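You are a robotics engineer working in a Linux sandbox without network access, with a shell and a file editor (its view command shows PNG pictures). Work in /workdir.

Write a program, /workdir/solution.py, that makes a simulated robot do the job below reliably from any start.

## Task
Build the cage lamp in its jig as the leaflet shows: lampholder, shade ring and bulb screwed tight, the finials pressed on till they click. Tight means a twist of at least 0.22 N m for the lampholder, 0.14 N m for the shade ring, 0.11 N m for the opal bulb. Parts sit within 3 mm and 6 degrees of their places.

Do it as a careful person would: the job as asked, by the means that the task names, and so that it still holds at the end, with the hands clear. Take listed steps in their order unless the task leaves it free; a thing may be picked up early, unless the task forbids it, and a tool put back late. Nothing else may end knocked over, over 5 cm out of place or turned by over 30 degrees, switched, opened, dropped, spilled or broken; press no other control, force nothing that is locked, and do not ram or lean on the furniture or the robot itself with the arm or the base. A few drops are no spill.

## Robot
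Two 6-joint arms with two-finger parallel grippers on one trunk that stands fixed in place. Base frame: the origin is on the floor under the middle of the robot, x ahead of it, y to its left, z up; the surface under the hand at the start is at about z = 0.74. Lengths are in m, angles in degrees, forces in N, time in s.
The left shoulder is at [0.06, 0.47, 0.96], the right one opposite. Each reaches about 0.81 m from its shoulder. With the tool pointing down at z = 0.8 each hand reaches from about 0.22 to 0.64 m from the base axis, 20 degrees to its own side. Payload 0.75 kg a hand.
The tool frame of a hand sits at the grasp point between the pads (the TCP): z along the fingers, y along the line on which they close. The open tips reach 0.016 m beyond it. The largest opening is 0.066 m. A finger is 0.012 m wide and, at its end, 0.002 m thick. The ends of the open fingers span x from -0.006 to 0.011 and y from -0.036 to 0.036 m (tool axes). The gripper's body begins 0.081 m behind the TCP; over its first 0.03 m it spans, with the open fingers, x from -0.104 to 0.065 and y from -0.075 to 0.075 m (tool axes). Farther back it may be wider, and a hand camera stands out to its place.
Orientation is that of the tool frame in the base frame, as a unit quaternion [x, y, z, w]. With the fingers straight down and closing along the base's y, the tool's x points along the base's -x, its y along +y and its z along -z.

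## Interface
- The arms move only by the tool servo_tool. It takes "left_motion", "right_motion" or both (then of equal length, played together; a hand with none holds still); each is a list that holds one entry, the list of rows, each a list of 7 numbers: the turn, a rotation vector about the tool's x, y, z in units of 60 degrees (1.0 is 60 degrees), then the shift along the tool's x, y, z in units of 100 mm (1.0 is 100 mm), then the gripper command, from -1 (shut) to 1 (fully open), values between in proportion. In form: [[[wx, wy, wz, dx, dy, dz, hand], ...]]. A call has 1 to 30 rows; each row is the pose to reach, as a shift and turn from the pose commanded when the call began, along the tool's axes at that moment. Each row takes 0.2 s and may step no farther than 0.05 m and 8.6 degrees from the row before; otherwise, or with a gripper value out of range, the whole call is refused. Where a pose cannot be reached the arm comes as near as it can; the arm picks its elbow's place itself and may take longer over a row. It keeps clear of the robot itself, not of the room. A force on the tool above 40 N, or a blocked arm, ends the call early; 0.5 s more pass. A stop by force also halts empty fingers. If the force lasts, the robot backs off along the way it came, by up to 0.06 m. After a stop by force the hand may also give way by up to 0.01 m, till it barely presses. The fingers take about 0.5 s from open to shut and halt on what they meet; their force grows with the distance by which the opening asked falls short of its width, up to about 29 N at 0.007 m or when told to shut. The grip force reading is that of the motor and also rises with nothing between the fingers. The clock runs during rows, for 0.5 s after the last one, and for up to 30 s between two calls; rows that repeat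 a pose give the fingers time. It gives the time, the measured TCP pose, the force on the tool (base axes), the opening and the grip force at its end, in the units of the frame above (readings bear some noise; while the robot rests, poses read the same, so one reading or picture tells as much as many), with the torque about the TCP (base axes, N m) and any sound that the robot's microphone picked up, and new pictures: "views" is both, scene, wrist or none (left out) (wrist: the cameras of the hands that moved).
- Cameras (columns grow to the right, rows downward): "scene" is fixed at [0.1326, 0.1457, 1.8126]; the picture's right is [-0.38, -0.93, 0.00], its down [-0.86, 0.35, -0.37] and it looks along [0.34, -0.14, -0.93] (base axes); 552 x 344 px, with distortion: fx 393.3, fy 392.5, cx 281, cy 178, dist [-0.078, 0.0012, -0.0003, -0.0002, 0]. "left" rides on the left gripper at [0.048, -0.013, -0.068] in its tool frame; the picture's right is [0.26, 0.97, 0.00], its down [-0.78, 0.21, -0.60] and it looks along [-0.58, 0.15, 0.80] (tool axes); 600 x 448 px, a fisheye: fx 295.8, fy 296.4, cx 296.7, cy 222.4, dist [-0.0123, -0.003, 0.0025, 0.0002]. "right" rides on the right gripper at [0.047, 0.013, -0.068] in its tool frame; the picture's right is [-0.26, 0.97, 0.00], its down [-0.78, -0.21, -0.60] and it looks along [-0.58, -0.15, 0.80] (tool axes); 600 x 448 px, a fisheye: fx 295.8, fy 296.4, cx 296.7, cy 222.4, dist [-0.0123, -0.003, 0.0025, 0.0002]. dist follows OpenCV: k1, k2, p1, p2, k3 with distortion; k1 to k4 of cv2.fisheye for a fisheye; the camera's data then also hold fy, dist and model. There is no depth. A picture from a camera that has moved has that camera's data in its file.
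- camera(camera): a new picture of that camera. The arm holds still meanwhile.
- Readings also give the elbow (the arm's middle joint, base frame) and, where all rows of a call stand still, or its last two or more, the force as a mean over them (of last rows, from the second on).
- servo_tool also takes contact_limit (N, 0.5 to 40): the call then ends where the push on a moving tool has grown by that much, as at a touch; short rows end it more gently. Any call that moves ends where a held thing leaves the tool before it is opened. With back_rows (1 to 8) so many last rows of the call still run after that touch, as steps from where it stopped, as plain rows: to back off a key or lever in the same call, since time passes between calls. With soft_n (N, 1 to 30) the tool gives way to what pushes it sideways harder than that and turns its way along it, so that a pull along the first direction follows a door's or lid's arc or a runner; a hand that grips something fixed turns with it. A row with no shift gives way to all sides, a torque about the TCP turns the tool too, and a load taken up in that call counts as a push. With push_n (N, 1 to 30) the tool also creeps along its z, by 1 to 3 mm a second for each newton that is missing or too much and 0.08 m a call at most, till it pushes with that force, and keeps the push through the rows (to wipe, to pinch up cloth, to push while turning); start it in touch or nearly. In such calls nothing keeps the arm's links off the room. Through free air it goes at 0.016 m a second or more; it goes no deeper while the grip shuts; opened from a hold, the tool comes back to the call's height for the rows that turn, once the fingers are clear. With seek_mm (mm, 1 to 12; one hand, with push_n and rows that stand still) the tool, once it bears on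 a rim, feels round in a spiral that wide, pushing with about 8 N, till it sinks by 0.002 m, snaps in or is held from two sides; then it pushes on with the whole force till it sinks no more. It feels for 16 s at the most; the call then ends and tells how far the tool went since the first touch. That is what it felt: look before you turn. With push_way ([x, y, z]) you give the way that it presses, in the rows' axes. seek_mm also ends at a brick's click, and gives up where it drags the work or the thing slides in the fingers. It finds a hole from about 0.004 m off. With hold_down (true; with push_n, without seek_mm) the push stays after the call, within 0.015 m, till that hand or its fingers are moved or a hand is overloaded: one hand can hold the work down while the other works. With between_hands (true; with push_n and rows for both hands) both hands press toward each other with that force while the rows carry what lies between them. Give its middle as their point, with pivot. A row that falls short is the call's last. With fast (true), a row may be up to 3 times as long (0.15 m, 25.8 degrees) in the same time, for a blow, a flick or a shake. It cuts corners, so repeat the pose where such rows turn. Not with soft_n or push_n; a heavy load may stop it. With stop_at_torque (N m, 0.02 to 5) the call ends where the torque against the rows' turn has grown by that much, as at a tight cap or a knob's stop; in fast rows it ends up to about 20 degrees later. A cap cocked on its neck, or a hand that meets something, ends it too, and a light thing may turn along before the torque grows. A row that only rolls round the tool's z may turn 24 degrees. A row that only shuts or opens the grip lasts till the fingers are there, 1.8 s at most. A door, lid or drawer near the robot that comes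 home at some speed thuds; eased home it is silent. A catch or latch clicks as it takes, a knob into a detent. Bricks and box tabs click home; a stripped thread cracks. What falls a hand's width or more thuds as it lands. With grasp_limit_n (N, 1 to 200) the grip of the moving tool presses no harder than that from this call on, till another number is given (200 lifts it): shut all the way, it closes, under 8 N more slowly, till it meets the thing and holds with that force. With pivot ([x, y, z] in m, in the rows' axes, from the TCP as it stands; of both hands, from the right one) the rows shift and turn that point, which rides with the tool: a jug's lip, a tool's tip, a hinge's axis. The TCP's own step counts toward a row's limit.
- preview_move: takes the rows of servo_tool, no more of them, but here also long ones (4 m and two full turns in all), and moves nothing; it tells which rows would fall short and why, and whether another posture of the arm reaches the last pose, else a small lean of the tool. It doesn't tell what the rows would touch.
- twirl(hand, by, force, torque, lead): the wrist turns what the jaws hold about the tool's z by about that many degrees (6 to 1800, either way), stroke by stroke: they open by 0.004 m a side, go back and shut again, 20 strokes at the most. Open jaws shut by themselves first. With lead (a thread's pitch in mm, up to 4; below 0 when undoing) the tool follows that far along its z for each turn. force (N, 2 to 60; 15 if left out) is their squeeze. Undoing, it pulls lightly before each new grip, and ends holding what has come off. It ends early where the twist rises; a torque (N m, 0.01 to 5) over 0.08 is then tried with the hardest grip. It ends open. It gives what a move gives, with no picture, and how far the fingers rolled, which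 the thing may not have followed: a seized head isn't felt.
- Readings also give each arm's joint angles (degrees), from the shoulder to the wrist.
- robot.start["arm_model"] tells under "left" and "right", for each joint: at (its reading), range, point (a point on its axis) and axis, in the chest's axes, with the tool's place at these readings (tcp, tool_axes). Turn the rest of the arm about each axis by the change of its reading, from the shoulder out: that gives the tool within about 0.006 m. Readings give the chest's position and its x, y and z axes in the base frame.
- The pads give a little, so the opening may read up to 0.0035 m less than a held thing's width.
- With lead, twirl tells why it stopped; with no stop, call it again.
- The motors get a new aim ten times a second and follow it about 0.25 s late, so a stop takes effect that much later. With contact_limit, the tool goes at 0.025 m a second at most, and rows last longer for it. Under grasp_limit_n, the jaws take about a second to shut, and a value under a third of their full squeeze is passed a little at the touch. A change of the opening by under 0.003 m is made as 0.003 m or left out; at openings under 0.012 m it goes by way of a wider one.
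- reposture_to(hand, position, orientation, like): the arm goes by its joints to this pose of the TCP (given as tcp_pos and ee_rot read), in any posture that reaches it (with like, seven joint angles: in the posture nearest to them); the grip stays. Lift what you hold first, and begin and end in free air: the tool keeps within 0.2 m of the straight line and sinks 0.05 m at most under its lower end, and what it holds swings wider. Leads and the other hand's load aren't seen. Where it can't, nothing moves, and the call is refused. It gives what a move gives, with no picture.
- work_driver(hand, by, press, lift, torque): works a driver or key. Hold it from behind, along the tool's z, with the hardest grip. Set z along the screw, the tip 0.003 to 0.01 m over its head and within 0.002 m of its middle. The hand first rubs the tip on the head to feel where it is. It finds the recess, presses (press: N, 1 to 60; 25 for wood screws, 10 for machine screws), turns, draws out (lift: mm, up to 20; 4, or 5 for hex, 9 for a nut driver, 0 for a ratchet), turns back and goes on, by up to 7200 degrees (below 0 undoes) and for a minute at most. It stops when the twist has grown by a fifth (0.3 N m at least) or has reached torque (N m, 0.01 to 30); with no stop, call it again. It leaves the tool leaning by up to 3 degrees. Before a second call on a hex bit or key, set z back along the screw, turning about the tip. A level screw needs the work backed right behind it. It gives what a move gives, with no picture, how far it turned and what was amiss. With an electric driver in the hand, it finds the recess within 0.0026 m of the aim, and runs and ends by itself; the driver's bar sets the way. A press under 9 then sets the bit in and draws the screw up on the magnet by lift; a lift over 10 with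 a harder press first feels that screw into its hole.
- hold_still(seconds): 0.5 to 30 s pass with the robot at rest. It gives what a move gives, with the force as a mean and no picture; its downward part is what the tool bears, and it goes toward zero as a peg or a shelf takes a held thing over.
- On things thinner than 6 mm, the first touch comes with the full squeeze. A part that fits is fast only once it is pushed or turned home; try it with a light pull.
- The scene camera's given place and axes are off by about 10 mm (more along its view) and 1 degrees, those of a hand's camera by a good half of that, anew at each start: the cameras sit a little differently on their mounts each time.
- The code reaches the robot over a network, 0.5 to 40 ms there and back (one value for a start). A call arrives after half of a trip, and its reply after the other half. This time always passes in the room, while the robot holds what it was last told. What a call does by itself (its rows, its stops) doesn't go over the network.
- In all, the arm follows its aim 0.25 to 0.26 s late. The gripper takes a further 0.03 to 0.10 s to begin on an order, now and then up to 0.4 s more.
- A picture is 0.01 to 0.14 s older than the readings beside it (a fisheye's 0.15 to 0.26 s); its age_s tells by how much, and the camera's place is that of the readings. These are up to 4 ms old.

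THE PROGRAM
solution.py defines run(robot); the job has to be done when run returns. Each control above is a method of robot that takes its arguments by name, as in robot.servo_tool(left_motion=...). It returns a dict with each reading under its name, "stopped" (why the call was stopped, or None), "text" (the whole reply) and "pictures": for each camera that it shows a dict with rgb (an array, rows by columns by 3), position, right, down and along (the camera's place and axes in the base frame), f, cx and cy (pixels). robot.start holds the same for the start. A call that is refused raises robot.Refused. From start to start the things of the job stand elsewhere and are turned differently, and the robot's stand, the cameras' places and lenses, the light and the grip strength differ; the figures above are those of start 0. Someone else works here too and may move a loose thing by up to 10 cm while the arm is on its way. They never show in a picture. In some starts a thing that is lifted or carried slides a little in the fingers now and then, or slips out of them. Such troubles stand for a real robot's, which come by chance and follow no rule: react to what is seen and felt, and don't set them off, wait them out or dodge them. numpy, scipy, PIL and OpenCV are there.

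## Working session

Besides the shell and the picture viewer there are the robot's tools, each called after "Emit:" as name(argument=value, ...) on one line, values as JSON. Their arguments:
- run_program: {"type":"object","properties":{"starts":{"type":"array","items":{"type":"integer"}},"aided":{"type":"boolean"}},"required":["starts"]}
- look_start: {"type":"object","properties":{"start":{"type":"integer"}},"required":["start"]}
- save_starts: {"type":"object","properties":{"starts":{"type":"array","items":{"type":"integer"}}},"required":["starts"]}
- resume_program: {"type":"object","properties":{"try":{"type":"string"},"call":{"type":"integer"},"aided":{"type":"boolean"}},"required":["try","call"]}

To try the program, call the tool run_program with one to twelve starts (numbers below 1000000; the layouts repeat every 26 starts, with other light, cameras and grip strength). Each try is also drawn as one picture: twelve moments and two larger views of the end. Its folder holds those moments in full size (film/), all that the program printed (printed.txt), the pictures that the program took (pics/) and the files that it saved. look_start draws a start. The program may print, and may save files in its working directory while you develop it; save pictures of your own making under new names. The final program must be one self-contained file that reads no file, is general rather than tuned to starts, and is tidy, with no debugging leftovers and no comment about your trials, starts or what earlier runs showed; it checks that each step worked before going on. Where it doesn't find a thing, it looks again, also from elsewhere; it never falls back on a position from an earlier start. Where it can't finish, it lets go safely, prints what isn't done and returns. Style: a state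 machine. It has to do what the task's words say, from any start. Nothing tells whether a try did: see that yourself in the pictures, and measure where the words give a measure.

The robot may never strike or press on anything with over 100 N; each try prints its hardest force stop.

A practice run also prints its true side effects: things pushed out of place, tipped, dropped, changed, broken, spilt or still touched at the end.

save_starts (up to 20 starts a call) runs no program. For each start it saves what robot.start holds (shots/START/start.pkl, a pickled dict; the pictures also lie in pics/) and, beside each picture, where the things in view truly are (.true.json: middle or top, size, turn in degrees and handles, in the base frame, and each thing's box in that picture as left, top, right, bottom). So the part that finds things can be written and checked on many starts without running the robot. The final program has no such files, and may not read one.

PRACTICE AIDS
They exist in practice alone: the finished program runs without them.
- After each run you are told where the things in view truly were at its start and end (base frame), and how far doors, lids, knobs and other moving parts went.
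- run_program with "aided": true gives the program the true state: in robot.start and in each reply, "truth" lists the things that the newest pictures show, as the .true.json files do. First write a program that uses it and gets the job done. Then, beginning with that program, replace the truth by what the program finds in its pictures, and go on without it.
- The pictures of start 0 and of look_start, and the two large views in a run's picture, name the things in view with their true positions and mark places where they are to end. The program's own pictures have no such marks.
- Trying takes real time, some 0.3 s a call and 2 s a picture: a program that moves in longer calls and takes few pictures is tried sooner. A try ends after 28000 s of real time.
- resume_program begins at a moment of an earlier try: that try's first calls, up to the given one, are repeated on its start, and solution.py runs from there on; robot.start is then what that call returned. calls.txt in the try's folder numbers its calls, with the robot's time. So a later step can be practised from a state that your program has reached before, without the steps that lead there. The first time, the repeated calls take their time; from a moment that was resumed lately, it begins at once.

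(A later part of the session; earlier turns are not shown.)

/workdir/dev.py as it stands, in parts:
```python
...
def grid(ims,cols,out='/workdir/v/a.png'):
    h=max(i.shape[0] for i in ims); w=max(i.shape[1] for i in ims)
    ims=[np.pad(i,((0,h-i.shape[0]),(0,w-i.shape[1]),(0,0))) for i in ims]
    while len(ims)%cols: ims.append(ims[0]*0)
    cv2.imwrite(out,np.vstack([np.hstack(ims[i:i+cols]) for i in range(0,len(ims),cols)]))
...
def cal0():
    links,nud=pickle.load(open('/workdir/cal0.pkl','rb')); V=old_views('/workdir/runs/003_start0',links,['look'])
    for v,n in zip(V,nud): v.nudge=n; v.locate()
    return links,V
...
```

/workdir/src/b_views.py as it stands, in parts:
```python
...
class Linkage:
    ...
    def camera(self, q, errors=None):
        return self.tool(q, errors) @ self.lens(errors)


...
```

View /workdir/v/a.png

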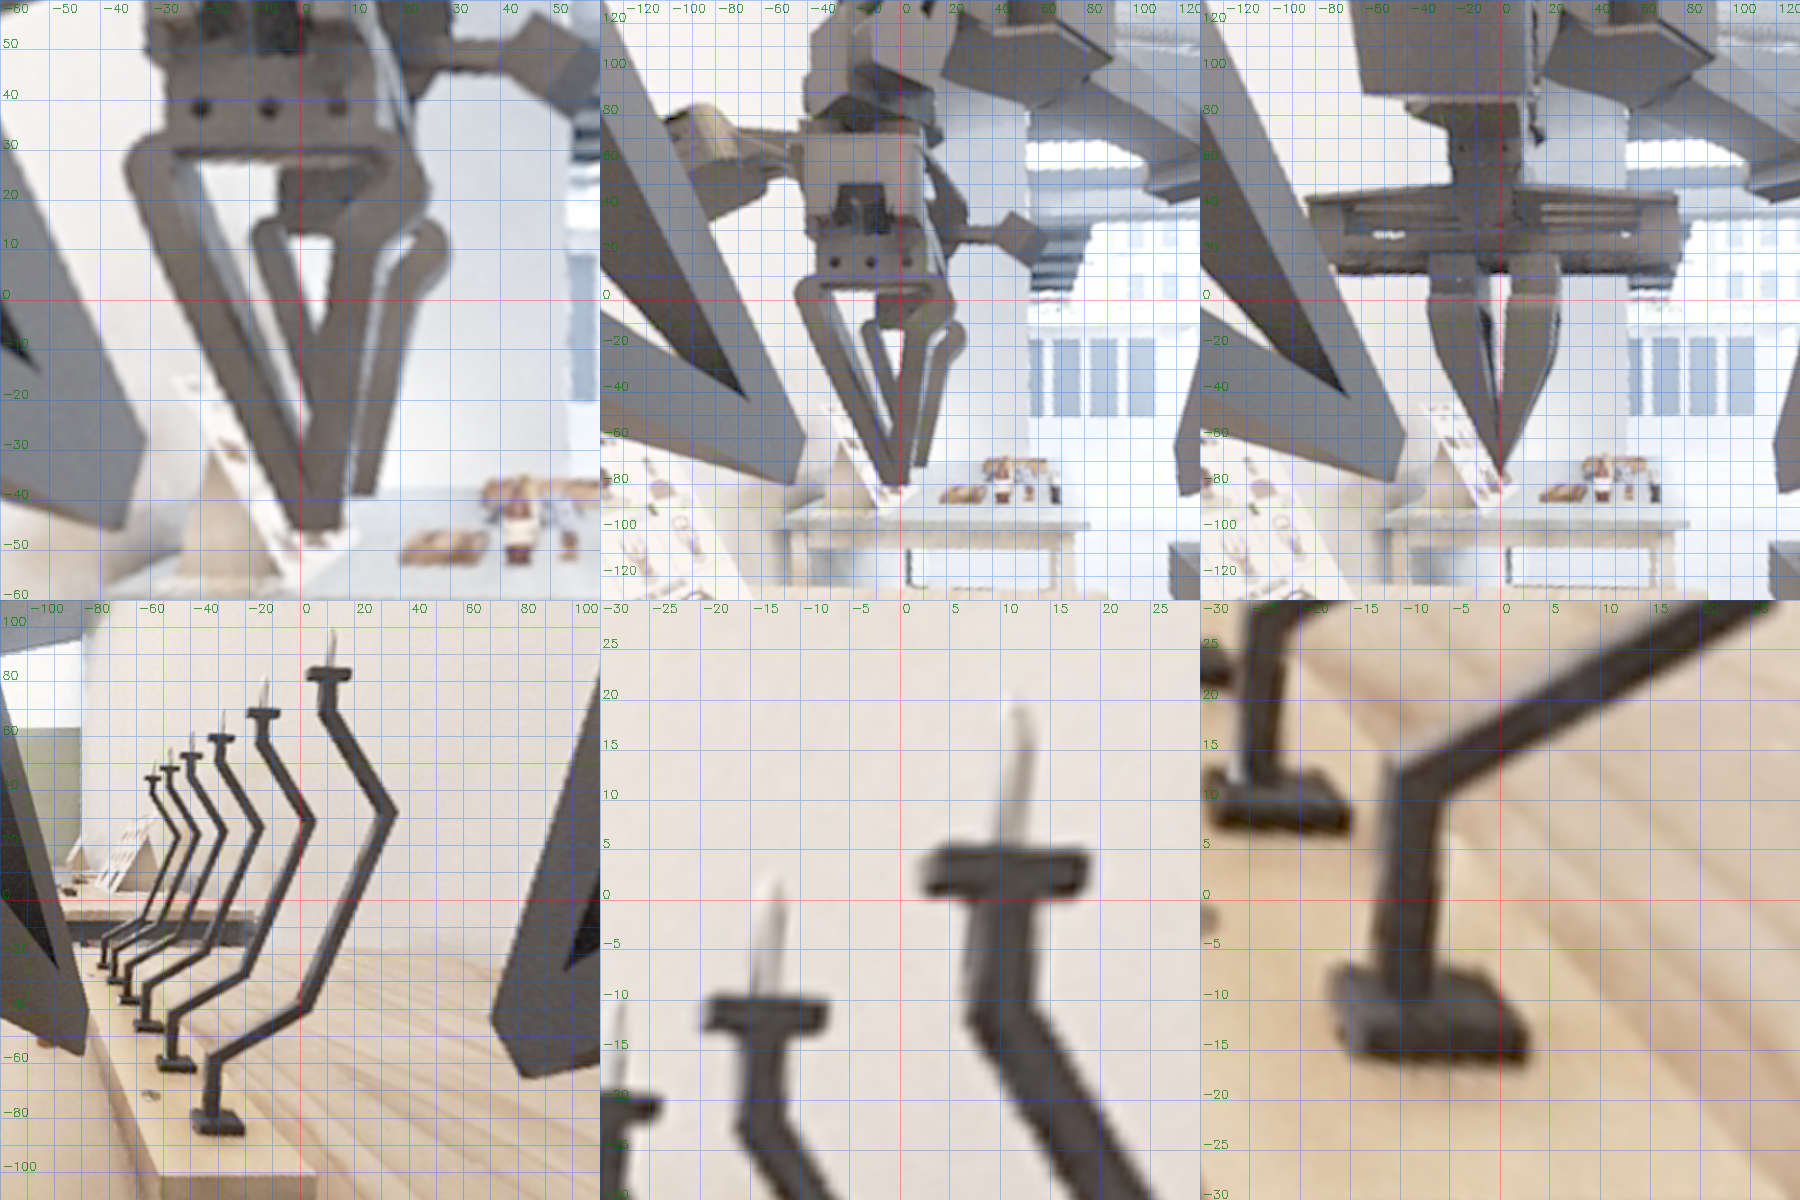

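```bash
cd /workdir; ls; wc -l src/*.py dev.py exp/*.py
```

```text
ba.py
ba2.py
cal0.pkl
crop.py
dev.py
exp
free.pkl
geo.py
kfit.py
m.pkl
mont.py
pics
runs
shots
solution.py
src
start0
t.py
tab.py
v
x.pkl
x0.pkl
  143 src/a_head.py
  202 src/b_views.py
   41 dev.py
   47 exp/base.py
   19 exp/e1.py
   39 exp/e2.py
   26 exp/e3.py
  517 total
```

```bash
cd /workdir; cat src/a_head.py; cat src/b_views.py; cat dev.py; cat exp/base.py
```

```text
"""Builds the cage lamp in its jig, as a state machine for the two-armed robot."""
import cv2
import numpy as np
from scipy.spatial.transform import Rotation

TABLE = 0.74
UP = np.array([0.0, 0.0, 1.0])
SIDES = {"left": -1.0, "right": 1.0}
rad = np.radians
norm = np.linalg.norm


class Setback(Exception):
    """A step did not come out as it should."""


# ---------------------------------------------------------------- geometry

def unit(v):
    return v / np.maximum(norm(v, axis=-1, keepdims=True), 1e-12)


def wrap(angle, period=2 * np.pi):
    return (angle + period / 2) % period - period / 2


def rot(axis, angle):
    """Rotation matrices about the x (0), y (1) or z (2) axis, for one angle or many."""
    angle = np.asarray(angle, float)
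    i, j = (axis + 1) % 3, (axis + 2) % 3
    m = np.zeros(angle.shape + (3, 3))
    m[..., axis, axis] = 1
    m[..., i, i] = m[..., j, j] = np.cos(angle)
    m[..., j, i] = np.sin(angle)
    m[..., i, j] = -m[..., j, i]
    return m


def turn(rotvec):
    return Rotation.from_rotvec(rotvec).as_matrix()


def rotvec(matrix):
    return Rotation.from_matrix(matrix).as_rotvec()


def pose(place=(0, 0, 0), axes=None):
    t = np.eye(4)
    t[:3, 3] = place
    if axes is not None:
        t[:3, :3] = axes
    return t


def inverse(t):
    return pose(-t[:3, :3].T @ t[:3, 3], t[:3, :3].T)


def apply(t, points):
    return np.asarray(points, float) @ t[:3, :3].T + t[:3, 3]


def shifted(t, by):
    return pose(t[:3, 3] + by, t[:3, :3])


def raised(t, height):
    return shifted(t, UP * height)


def turned(t, vector, about):
    """The pose t after a turn by a rotation vector about a point."""
    r = turn(vector)
    return pose(about + r @ (t[:3, 3] - about), r @ t[:3, :3])


def between(a, b, share):
    return pose(a[:3, 3] + share * (b[:3, 3] - a[:3, 3]),
                turn(share * rotvec(b[:3, :3] @ a[:3, :3].T)) @ a[:3, :3])


def apart(a, b):
    """Distance and angle between two poses."""
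    return norm(a[:3, 3] - b[:3, 3]), norm(rotvec(a[:3, :3] @ b[:3, :3].T))


def heading(v):
    return np.arctan2(v[1], v[0])


def polar(radius, angle, z=0.0):
    radius, angle, z = np.broadcast_arrays(radius, angle, z)
    return np.stack([radius * np.cos(angle), radius * np.sin(angle), z], -1)


def tool_axes(yaw, lean=0.0, roll=0.0):
    """Fingers down and leaning toward yaw, the way that the hand's camera faces."""
    return rot(2, yaw) @ rot(1, -lean) @ np.diag([-1.0, 1.0, -1.0]) @ rot(2, roll)


# -------------------------------------------------------------- kinematics

UPPER_ARM = np.array([0.05955, 0.0, 0.3])
FOREARM = 0.3
HAND = 0.2


def shoulder(side):
    return np.array([0.06, -0.47 * SIDES[side], 0.96])


def chain(side, q):
    """Elbow, wrist, TCP and tool axes for joint angles q (one set or many)."""
    s, q = SIDES[side], np.asarray(q)
    r = rot(2, s * q[..., 0]) @ rot(1, q[..., 1])
    elbow = shoulder(side) + r @ UPPER_ARM
    r = r @ rot(1, q[..., 2])
    wrist = elbow + FOREARM * r[..., 2]
    r = r @ rot(2, s * q[..., 3]) @ rot(1, q[..., 4]) @ rot(2, s * q[..., 5])
    return elbow, wrist, wrist + HAND * r[..., 2], r


def forward(side, q):
    return pose(*chain(side, q)[2:])


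def backward(side, t):
    """Joint angles for tool poses t, elbow up and wrist bent down; NaN beyond reach."""
    s = SIDES[side]
    w = t[..., :3, 3] - HAND * t[..., :3, 2] - shoulder(side)
    upper, crank = norm(UPPER_ARM), np.arctan2(UPPER_ARM[0], UPPER_ARM[2])
    cos = ((w * w).sum(-1) - upper ** 2 - FOREARM ** 2) / (2 * upper * FOREARM)
    bend = np.arccos(np.where(np.abs(cos) <= 1, cos, np.nan))
    swing = np.arctan2(w[..., 1], w[..., 0])
    rise = (np.arctan2(np.hypot(w[..., 0], w[..., 1]), w[..., 2])
            - np.arctan2(FOREARM * np.sin(bend), upper + FOREARM * cos))
    m = np.swapaxes(rot(2, swing) @ rot(1, rise + bend), -1, -2) @ t[..., :3, :3]
    return np.stack([s * swing, rise - crank, bend + crank,
                     s * np.arctan2(m[..., 1, 2], m[..., 0, 2]),
                     np.arccos(np.clip(m[..., 2, 2], -1, 1)),
                     s * np.arctan2(m[..., 2, 1], -m[..., 2, 0])], -1)


# ------------------------------------------------------------- calibration

class Linkage:
    """One arm as it truly is. Its errors: joint offsets, tilt and shift of its foot, and
    turn and shift of its camera."""

    SPREAD = np.r_[rad([1, 1, 1, 3, 3, 3, 0.5, 0.5]), [0.003] * 3, rad([0.7] * 3), [0.008] * 3]

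    def __init__(self, side):
        self.side = side
        self.errors = np.zeros(len(self.SPREAD))
        self.mount = None

    def foot(self, errors=None):
        e = self.errors if errors is None else errors
        return shifted(turned(np.eye(4), np.r_[e[6:8], 0], shoulder(self.side)), e[8:11])

    def tool(self, q, errors=None):
        """The true pose of the tool at the joint readings q."""
        e = self.errors if errors is None else errors
        return self.foot(e) @ forward(self.side, q + e[:6])

    def joints(self, t):
        """The joint readings at which the tool truly has the poses t."""
        return backward(self.side, inverse(self.foot()) @ t) - self.errors[:6]

    def lens(self, errors=None):
        e = self.errors if errors is None else errors
        return pose(self.mount[:3, 3] + e[14:], turn(e[11:14]) @ self.mount[:3, :3])

    def camera(self, q, errors=None):
        return self.tool(q, errors) @ self.lens(errors)


def told_pose(reply, side):
    return pose(reply[side + "_tcp_pos"], Rotation.from_quat(reply[side + "_ee_rot"]).as_matrix())


def told_camera(picture):
    axes = np.array([picture["right"], picture["down"], picture["along"]]).T
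    return pose(picture["position"], Rotation.from_matrix(axes).as_matrix())


class View:
    """A picture of a hand's fisheye camera, with the place that it was taken from."""

    def __init__(self, linkage, picture, width):
        self.linkage, self.picture, self.width = linkage, picture, width
        self.rgb = np.asarray(picture["rgb"], np.float32)
        self.focal = np.array([picture["f"], picture["fy"]])
        self.middle = np.array([picture["cx"], picture["cy"]])
        self.nudge = np.zeros(6)
        self.locate()

    def locate(self):
        link = self.linkage
        self.q = backward(link.side, told_camera(self.picture) @ inverse(link.mount))
        t = link.camera(self.q)
        self.camera = pose(t[:3, 3] + self.nudge[:3], turn(self.nudge[3:]) @ t[:3, :3])
        self.eye = self.camera[:3, 3]
        self.tool = self.camera @ inverse(link.lens())

    def project(self, points):
        c = (points - self.eye) @ self.camera[:3, :3]
        r = np.hypot(c[..., 0], c[..., 1]) + 1e-12
        angle = np.arctan2(r, c[..., 2])
        bent = angle * np.polyval(np.r_[self.picture["dist"][3::-1], 1], np.minimum(angle, 1.3) ** 2)
        return c[..., :2] * (bent / r)[..., None] * self.focal + self.middle

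    def inside(self, pixels, border=3):
        size = np.array(self.rgb.shape[1::-1])
        return (((pixels > border) & (pixels < size - 1 - border)).all(-1)
                & (norm((pixels - self.middle) / self.focal, axis=-1) < 1.03))


def sample(image, pixels):
    """The image's values at any array of pixel places."""
    flat = np.asarray(pixels, np.float32).reshape(-1, 2)
    count = len(flat)
    flat = np.vstack([flat, np.zeros((-count % 512, 2), np.float32)]).reshape(-1, 512, 2)
    values = cv2.remap(image, flat, None, cv2.INTER_LINEAR, borderMode=cv2.BORDER_REPLICATE)
    return values.reshape((-1,) + image.shape[2:])[:count].reshape(pixels.shape[:-1] + image.shape[2:])


def blur(image, sigma):
    return cv2.GaussianBlur(image, (0, 0), sigma)


class Grain:
    """The wood grain of the table top as one view shows it from straight above."""

    CORNER, EXTENT, HALF = np.array([0.14, -0.7]), np.array([0.62, 1.3]), 11

    def __init__(self, view, cell, raised_things):
        self.view, self.cell = view, cell
        cells = np.indices((self.EXTENT / cell).astype(int)).transpose(1, 2, 0)
        points = self.place(cells)
        pixels = view.project(points)
        red = blur(view.rgb[..., 0], 1.2)
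        bright = cv2.erode(np.float32(red > 0.6 * np.percentile(red, 75)), np.ones((7, 7)))
        smear = ((points - view.eye) ** 2).sum(-1) / (view.eye[2] - TABLE) / view.focal[0]
        good = np.float32((sample(bright, pixels) > 0.99) & view.inside(pixels) & (smear < 2.2 * cell))
        for corners in raised_things:
            below = corners[corners[:, 2] < view.eye[2] - 0.01] - view.eye
            shadow = view.eye[:2] + below[:, :2] * (TABLE - view.eye[2]) / below[:, 2:]
            outline = cv2.convexHull(np.int32((shadow - self.CORNER) / cell)[:, ::-1].copy())
            cv2.fillConvexPoly(good, outline, 0)
        light = sample(np.log(view.rgb[..., 1:].mean(-1) + 10), pixels) * good
        fine, broad = (blur(light, s) / (blur(good, s) + 1e-6) for s in (1, 4))
        self.image = np.tanh((fine - broad) / 0.04) * good
        self.whole = cv2.erode(good, np.ones((2 * self.HALF + 1,) * 2), borderValue=0) > 0
        self.richness = cv2.cornerMinEigenVal(self.image, 2 * self.HALF - 3)

    def place(self, cells):
        flat = self.CORNER + self.cell * cells
        return np.concatenate([flat, np.full(flat.shape[:-1] + (1,), TABLE)], -1)

    def shared(self, other):
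        return np.argwhere((self.whole & other.whole)[::self.HALF, ::self.HALF]) * self.HALF

    def matches(self, other, reach, most=70):
        """Rays of both cameras to the same bits of grain, and how sharply each bit is set."""
        h, far = self.HALF, self.HALF + reach
        spots = self.shared(other)
        spots = spots[((spots >= far) & (spots < np.array(self.image.shape) - far)).all(1)]
        found = []
        for i, j in spots[np.argsort(-self.richness[tuple(spots.T)])[:most]]:
            score = cv2.matchTemplate(other.image[i - far:i + far + 1, j - far:j + far + 1],
                                      self.image[i - h:i + h + 1, j - h:j + h + 1], cv2.TM_CCOEFF_NORMED)
            _, top, _, (x, y) = cv2.minMaxLoc(score)
            if top < 0.72 or min(x, y) == 0 or max(x, y) == 2 * reach:
                continue
            n = score[y - 1:y + 2, x - 1:x + 2]
            skew = (n[0, 2] + n[2, 0] - n[2, 2] - n[0, 0]) / 4
            bend = np.array([[2 * top - n[0, 1] - n[2, 1], skew], [skew, 2 * top - n[1, 0] - n[1, 2]]])
            sharp, ways = np.linalg.eigh(bend)
            if sharp[0] < 0.002:
                continue
            part = np.linalg.solve(bend, [n[2, 1] - n[0, 1], n[1, 2] - n[1, 0]]) / 2
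            if np.abs(part).max() < 1.2:
                weight = ways * np.sqrt(np.maximum(sharp - 0.01, 1e-4) / (1.02 - top)) @ ways.T
                found.append(np.r_[i, j, i + y - reach + part[0], j + x - reach + part[1], weight.ravel()])
        found = np.reshape(found, (-1, 8))
        return (apply(inverse(self.view.camera), self.place(found[:, :2])),
                apply(inverse(other.view.camera), self.place(found[:, 2:4])),
                found[:, 4:].reshape(-1, 2, 2) / self.cell)


def table_hits(cameras, rays):
    """Where the rays meet the table, and how that changes with each camera's pose."""
    eye, way = cameras[:, :3, 3], np.einsum("nij,nj->ni", cameras[:, :3, :3], rays)
    way = way * (TABLE - eye[:, 2:]) / way[:, 2:]
    slide = np.concatenate([np.tile(np.eye(2), (len(way), 1, 1)), -way[:, :2, None] / way[:, 2:, None]], 2)
    return (eye + way)[:, :2], np.concatenate([slide, np.cross(way[:, None], slide)], 2)


def camera_slopes(view):
    """How a view's camera pose changes with its arm's errors."""
    link, step = view.linkage, 1e-5
    now = link.camera(view.q)
    then = [link.camera(view.q, link.errors + step * e) for e in np.eye(len(link.errors))]
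    return np.array([np.r_[t[:3, 3] - now[:3, 3], rotvec(t[:3, :3] @ now[:3, :3].T)] for t in then]).T / step


def calibrate(views, cell, reach, raised_things=()):
    """Sets both arms' errors so that all views agree on the table's grain.
    Returns the number of agreeing bits of grain for each view."""
    grains = [Grain(v, cell, raised_things) for v in views]
    pairs = {(i, j): a.matches(b, reach) for j, b in enumerate(grains) for i, a in enumerate(grains[:j])}
    first, second = (np.concatenate([np.full(len(m[0]), k[n]) for k, m in pairs.items()]) for n in (0, 1))
    rays_a, rays_b, weight = (np.concatenate([m[n] for m in pairs.values()]) for n in range(3))
    links = sorted({v.linkage for v in views}, key=lambda link: link.side)
    size, count = len(Linkage.SPREAD), len(views)
    spread = np.concatenate([Linkage.SPREAD for _ in links] + [[0.0003] * 3 + [0.001] * 3] * count)
    rows = np.arange(len(first))
    for scale in np.maximum(0.3, 0.5 * reach * 0.65 ** np.arange(12)):
        cameras = np.array([v.camera for v in views])
        hit_a, slope_a = table_hits(cameras[first], rays_a)
        hit_b, slope_b = table_hits(cameras[second], rays_b)
        miss = np.einsum("nij,nj->ni", weight, hit_a - hit_b)
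        slopes = np.zeros((len(miss), count, 2, 6))
        for index, slope in ((first, slope_a), (second, -slope_b)):
            slopes[rows, index] = weight @ slope
            slopes[rows, index, :, 2] -= miss / (2 * (cameras[index, 2, 3:] - TABLE))
        trust = 0.3 / scale / (1 + (miss ** 2).sum(1) / scale ** 2)
        slopes = (slopes * trust[:, None, None, None]).transpose(0, 2, 1, 3).reshape(-1, 6 * count)
        share = np.hstack([np.zeros((6 * count, size * len(links))), np.eye(6 * count)])
        for n, view in enumerate(views):
            k = links.index(view.linkage)
            share[6 * n:6 * n + 6, size * k:size * (k + 1)] = camera_slopes(view)
        now = np.concatenate([link.errors for link in links] + [v.nudge for v in views])
        now -= np.linalg.solve(share.T @ (slopes.T @ slopes) @ share + np.diag(spread ** -2),
                               share.T @ (slopes.T @ (miss * trust[:, None]).ravel()) + now / spread ** 2)
        for k, link in enumerate(links):
            link.errors = now[size * k:size * (k + 1)]
        for view, nudge in zip(views, now[size * len(links):].reshape(-1, 6)):
            view.nudge = nudge
            view.locate()
    agreed = norm(miss, axis=1) < 0.4
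    return np.bincount(np.r_[first[agreed], second[agreed]], minlength=count)


import glob,pickle,time,sys,os
for f in sorted(glob.glob('/workdir/src/[a-y]_*.py')): exec(compile(open(f).read(),f,'exec'))
np.set_printoptions(linewidth=220,suppress=True,precision=2)
def old_views(run,links,tags=None):
    L=[o for o in pickle.load(open(run+'/log.pkl','rb')) if o['pictures'] and 'time_s' in o and (tags is None or o['tag'] in tags)]
    for s,l in links.items():
        if l.mount is None:
            m=[inverse(told_pose(o,s))@told_camera(o['pictures'][s]) for o in L if o['side']==s]
            l.mount=pose(np.mean([a[:3,3] for a in m],0),Rotation.from_matrix([a[:3,:3] for a in m]).mean().as_matrix())
    V=[]
    for o in L:
        v=View(links[o['side']],o['pictures'][o['side']],o[o['side']+'_width']); v.o=o; V.append(v)
    return V
def show_err(l):
    e=l.errors; print(l.side,'off',np.degrees(e[:6]),'tilt',np.degrees(e[6:8]),'shift',e[8:11]*1e3,'cam',np.degrees(e[11:14]),e[14:]*1e3)
def plane(v,o,u,w,half,size=500,gamma=0.7,tick=0.01,hw=None):
    """picture of plane through o; u right, w up"""
    hw=hw or half; n=int(size*hw/half)
    a=(np.arange(n)+0.5)/n*2*hw-hw; b=(np.arange(size)+0.5)/size*2*half-half
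    P=np.array(o)+a[None,:,None]*np.array(u)-b[:,None,None]*np.array(w)
    px=v.project(P).astype(np.float32); im=cv2.remap(v.rgb,px,None,cv2.INTER_CUBIC)
    im=np.ascontiguousarray((255*(np.clip(im,0,255)/255)**gamma).astype(np.uint8)[...,::-1]); ov=im.copy()
    for k in range(-int(max(half,hw)/tick),int(max(half,hw)/tick)+1):
        x=int((k*tick+hw)/(2*hw)*n); y=int((half-k*tick)/(2*half)*size); c=(0,0,255) if k==0 else (255,100,0)
        cv2.line(ov,(x,0),(x,size),c); cv2.line(ov,(0,y),(n,y),c)
        if k%(1 if half/tick<7 else 2)==0:
            cv2.putText(im,'%g'%round(k*tick*1e3),(x+2,12),0,0.4,(0,120,0)); cv2.putText(im,'%g'%round(k*tick*1e3),(2,y-2),0,0.4,(0,120,0))
    return cv2.addWeighted(im,0.7,ov,0.3,0)
def grid(ims,cols,out='/workdir/v/a.png'):
    h=max(i.shape[0] for i in ims); w=max(i.shape[1] for i in ims)
    ims=[np.pad(i,((0,h-i.shape[0]),(0,w-i.shape[1]),(0,0))) for i in ims]
    while len(ims)%cols: ims.append(ims[0]*0)
    cv2.imwrite(out,np.vstack([np.hstack(ims[i:i+cols]) for i in range(0,len(ims),cols)]))
def boxc(lo,hi): return np.array([[x,y,z] for x in (lo[0],hi[0]) for y in (lo[1],hi[1]) for z in (lo[2],hi[2])])
def cal0():
    links,nud=pickle.load(open('/workdir/cal0.pkl','rb')); V=old_views('/workdir/runs/003_start0',links,['look'])
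    for v,n in zip(V,nud): v.nudge=n; v.locate()
    return links,V
def top(v,c,half,**k): return plane(v,c,[0,-1,0],[1,0,0],half,**k)
def side(v,c,half,**k):
    d=unit((np.array(c)-v.eye)*[1,1,0]); return plane(v,c,np.cross(d,UP),UP,half,**k)
import numpy as np, pickle, time
from scipy.spatial.transform import Rotation as Rot
R0=np.diag([-1.,1,-1])
def ori(yaw,lean=0,roll=0):
    return Rot.from_euler('ZY',[yaw,-lean],degrees=True).as_matrix()@R0@Rot.from_euler('z',roll,degrees=True).as_matrix()
LOG=[]
class Arm:
    def __init__(s,robot,side):
        s.r=robot; s.side=side; s.last=robot.start; s.sync(); s.g=1.0
    def meas(s):
        return Rot.from_quat(s.last[s.side+'_ee_rot']).as_matrix(),np.array(s.last[s.side+'_tcp_pos'])
    def sync(s): s.R,s.p=s.meas()
    def rows(s,R,p,g,step=0.04,ang=8):
        w=Rot.from_matrix(s.R.T@R).as_rotvec(degrees=True); d=s.R.T@(p-s.p)
        n=int(max(1,np.ceil(np.linalg.norm(d)/step),np.ceil(np.linalg.norm(w)/ang)))
        return [list(w*k/n/60)+list(d*k/n/0.1)+[g] for k in range(1,n+1)]
    def move(s,R,p,g=None,hold=1,step=0.04,tag='',**kw):
        g=s.g if g is None else g; p=np.array(p,float)
        R=s.R if R is None else R
        rows=s.rows(R,p,g,step); rows+= [rows[-1]]*hold
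        if len(rows)>30:
            w=Rot.from_matrix(s.R.T@R).as_rotvec()
            s.move(s.R@Rot.from_rotvec(w/2).as_matrix(),(s.p+p)/2,g,0,step)
            return s.move(R,p,g,hold,step,tag,**kw)
        o=s.r.servo_tool(**{s.side+'_motion':[[[float(x) for x in r] for r in rows]]},**kw)
        s.last=o; s.R,s.p,s.g=R,p,g
        if o['stopped']: print('STOPPED',o['stopped']); s.sync()
        LOG.append(dict(o,side=s.side,cmdR=R,cmdp=p,tag=tag))
        Rm,pm=s.meas()
        if 0: print(tag,s.side,'t',o['time_s'],'cmd',p.round(3),'err mm',((pm-p)*1e3).round(1),'deg',Rot.from_matrix(Rm@R.T).as_rotvec(degrees=True).round(1),'q',o[s.side+'_joint angles'],'F',o[s.side+'_ft_force'])
        return o
    def snap(s,tag=''):
        o=s.r.camera(camera=s.side); LOG.append(dict(o,side=s.side,tag=tag,snap=True)); return o
def dump(): pickle.dump(LOG,open('log.pkl','wb'))
def rz(a): c,s=np.cos(a),np.sin(a); return np.array([[c,-s,0],[s,c,0],[0,0,1.]])
def ry(a): c,s=np.cos(a),np.sin(a); return np.array([[c,0,s],[0,1,0],[-s,0,c]])
SG={'right':1,'left':-1}
def fk(side,q):
    s=SG[side]; p=np.array([0.06,-0.47*s,0.96]); R=rz(s*q[0])@ry(q[1]); p=p+R@[0.06,0,0.3]; R=R@ry(q[2]); p=p+R@[0,0,0.3]
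    R=R@rz(s*q[3])@ry(q[4])@rz(s*q[5]); return R,p+R@[0,0,0.2]
def ik(side,R,p):
    s=SG[side]; w=np.array(p)-0.2*R[:,2]-[0.06,-0.47*s,0.96]; a=np.hypot(0.06,0.3); d=np.linalg.norm(w); off=np.arctan2(0.06,0.3)
    c=(d*d-a*a-0.09)/(2*a*0.3)
    if abs(c)>1: return None
    e=np.arccos(c); h=np.arctan2(w[1],w[0]); t=np.arctan2(np.hypot(w[0],w[1]),w[2])-np.arctan2(0.3*np.sin(e),a+0.3*c)
    q2=t-off; q4=e+off; M=(rz(h)@ry(q2+q4)).T@R
    return np.array([s*h,q2,q4,s*np.arctan2(M[1,2],M[0,2]),np.arccos(M[2,2]),s*np.arctan2(M[2,1],-M[2,0])])
```

View /workdir/start0/pics/000_scene.png

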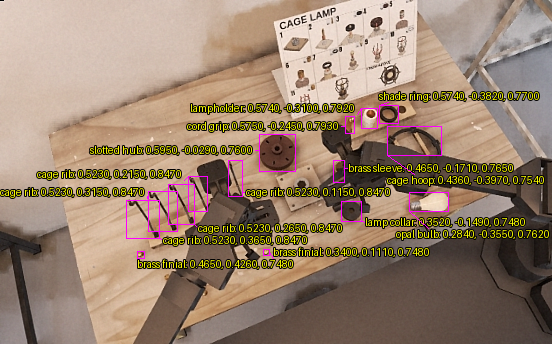

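```bash
cd /workdir; ls runs/*; ls runs/003_start0/pics | head -50; cat shots/0/pics/000_scene.true.json | head -c 2500; cat runs/005_start0/calls.txt | head -20
```

```text
runs/003_start0:
calls.txt
film
film.png
log.pkl
pics
printed.txt
solution.py

runs/004_start0:
ba.pkl
calls.txt
film
film.png
log.pkl
pics
printed.txt
solution.py

runs/005_start0:
calls.txt
film
film.png
log.pkl
pics
printed.txt
solution.py
000_left.json
000_left.png
000_right.json
000_right.png
000_scene.json
000_scene.png
001_left.json
001_left.png
002_right.json
002_right.png
005_right.json
005_right.png
007_right.json
007_right.png
009_right.json
009_right.png
010_right.json
010_right.png
013_right.json
013_right.png
014_right.json
014_right.png
018_right.json
018_right.png
019_right.json
019_right.png
021_right.json
021_right.png
022_right.json
022_right.png
023_right.json
023_right.png
025_right.json
025_right.png
026_right.json
026_right.png
027_right.json
027_right.png
029_right.json
029_right.png
030_right.json
030_right.png
031_right.json
031_right.png
033_right.json
033_right.png
035_left.json
035_left.png
037_left.json
037_left.png
{"time_s": 0.0, "things": [{"name": "cord grip", "centre": [0.575, -0.245, 0.793], "size": [0.022, 0.025, 0.098], "yaw": -90.0, "tilt": 0, "foot_top_z": [0.744, 0.842], "box": [345, 116, 354, 133]}, {"name": "lamp collar", "centre": [0.352, -0.149, 0.748], "size": [0.054, 0.054, 0.016], "yaw": -90.0, "tilt": 0, "foot_top_z": [0.74, 0.756], "box": [341, 201, 361, 221]}, {"name": "slotted hub", "centre": [0.595, -0.029, 0.76], "size": [0.104, 0.106, 0.04], "yaw": -97.0, "tilt": 0, "foot_top_z": [0.74, 0.78], "box": [259, 134, 295, 171]}, {"name": "brass sleeve", "centre": [0.465, -0.171, 0.765], "size": [0.044, 0.044, 0.05], "yaw": 20.0, "tilt": 0, "foot_top_z":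 [0.74, 0.79], "box": [333, 160, 344, 182]}, {"name": "cage rib", "centre": [0.523, 0.365, 0.847], "size": [0.069, 0.012, 0.206], "yaw": 0.0, "tilt": 3, "foot_top_z": [0.742, 0.952], "box": [126, 200, 159, 238]}, {"name": "cage rib", "centre": [0.523, 0.315, 0.847], "size": [0.069, 0.012, 0.206], "yaw": 0.0, "tilt": 3, "foot_top_z": [0.742, 0.952], "box": [148, 191, 177, 231]}, {"name": "cage rib", "centre": [0.523, 0.265, 0.847], "size": [0.069, 0.012, 0.206], "yaw": 0.0, "tilt": 3, "foot_top_z": [0.742, 0.952], "box": [168, 184, 194, 224]}, {"name": "cage rib", "centre": [0.523, 0.215, 0.847], "size": [0.069, 0.012, 0.206], "yaw": 0.0, "tilt": 3, "foot_top_z": [0.742, 0.952], "box": [188, 176, 207, 211]}, {"name": "cage rib", "centre": [0.523, 0.165, 0.847], "size": [0.069, 0.012, 0.206], "yaw": 0.0, "tilt": 3, "foot_top_z": [0.742, 0.952]}, {"name": "cage rib", "centre": [0.523, 0.115, 0.847], "size": [0.069, 0.012, 0.206], "yaw": 0.0, "tilt": 3, "foot_top_z": [0.742, 0.952], "box": [228, 160, 242, 196]}, {"name": "cage hoop", "centre": [0.436, -0.397, 0.754], "size": [0.174, 0.164, 0.005], "yaw": -88.0, "tilt": 0, "foot_top_z": [0.752, 0.757], "box": [387, 126, 441, 155]}, {"name": "lampholder", "centre": [0.574, -0.31, 0.792], "size": [0.038, 0.038, 0.056], "yaw": -89.0, "tilt": 0, "foot_top_z": [0.764, 0.82], "box": [361, 108, 377, 128]}, {"name": "shade ring", "centre": [0.574, -0.382, 0.77], "size": [0.054, 0.054, 0.012], "yaw": -95.0, "tilt": 0, "foot_top_z": [0.764, 0.776], "box": [379, 105, 398, 123]}, {"name": "opal bulb", "centre": [0.284, -0.355, 0.762], "size": [0.053, 0.054, 0.104], "yaw": 76.0, "tilt": 80, "foot_top_z": [0.727, 0.797], "box": [409, 192, 448, 211]}, {"name": "brass finial", "centre": [0.34, 0.111, 0.748], "size": [0.015, 0.015, 0.016], "yaw":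 136.0, "tilt": 0, "foot_to1 2.3 s servo_tool
2 4.5 s servo_tool
3 5.8 s servo_tool
4 6.7 s servo_tool
5 7.4 s servo_tool
6 8.2 s servo_tool
7 8.9 s servo_tool
8 9.6 s servo_tool
9 10.3 s servo_tool
10 11.1 s servo_tool
11 11.8 s servo_tool
12 12.5 s servo_tool
13 17.2 s servo_tool
14 22.0 s servo_tool
15 26.7 s servo_tool
16 27.4 s servo_tool
17 28.1 s servo_tool
18 28.9 s servo_tool
19 29.6 s servo_tool
20 30.3 s servo_tool
```

```bash
cd /workdir; cat > t.py <<'E'
exec(open('dev.py').read())
links,V=cal0()
grid([np.ascontiguousarray(v.rgb.astype(np.uint8)[::-1,::-1,::-1]) for v in [V[i] for i in (0,1,3,4,5,7,9,10,12)]],3)
for i,v in enumerate(V): print(i,v.linkage.side,v.eye.round(3),v.camera[:3,2].round(2))
E
python t.py
```

```text
0 right [ 0.45 -0.24  0.92] [ 0.83 -0.08 -0.55]
1 right [ 0.46 -0.33  0.89] [ 0.83 -0.09 -0.56]
2 right [ 0.46 -0.42  0.89] [ 0.73 -0.08 -0.68]
3 right [ 0.41 -0.39  0.93] [ 0.3  -0.08 -0.95]
4 right [ 0.24 -0.35  0.91] [ 0.46  0.08 -0.89]
5 right [ 0.29 -0.17  0.9 ] [ 0.41  0.23 -0.88]
6 right [ 0.38 -0.21  0.91] [ 0.52  0.31 -0.8 ]
7 right [ 0.4  -0.1   0.89] [ 0.49  0.37 -0.79]
8 right [ 0.43 -0.08  0.9 ] [ 0.4   0.28 -0.87]
9 right [ 0.48 -0.12  0.87] [ 0.69  0.56 -0.45]
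10 right [ 0.42 -0.06  0.87] [ 0.44  0.88 -0.2 ]
11 right [ 0.31 -0.    0.89] [ 0.46  0.61 -0.64]
12 left [0.35 0.47 1.05] [ 0.67 -0.2  -0.71]
13 left [0.48 0.56 0.93] [ 0.12 -0.96 -0.27]
14 left [0.33 0.32 0.92] [ 0.91  0.14 -0.4 ]
15 left [0.33 0.21 0.91] [ 0.72 -0.09 -0.68]
16 left [0.28 0.15 0.87] [ 0.55 -0.23 -0.8 ]
```

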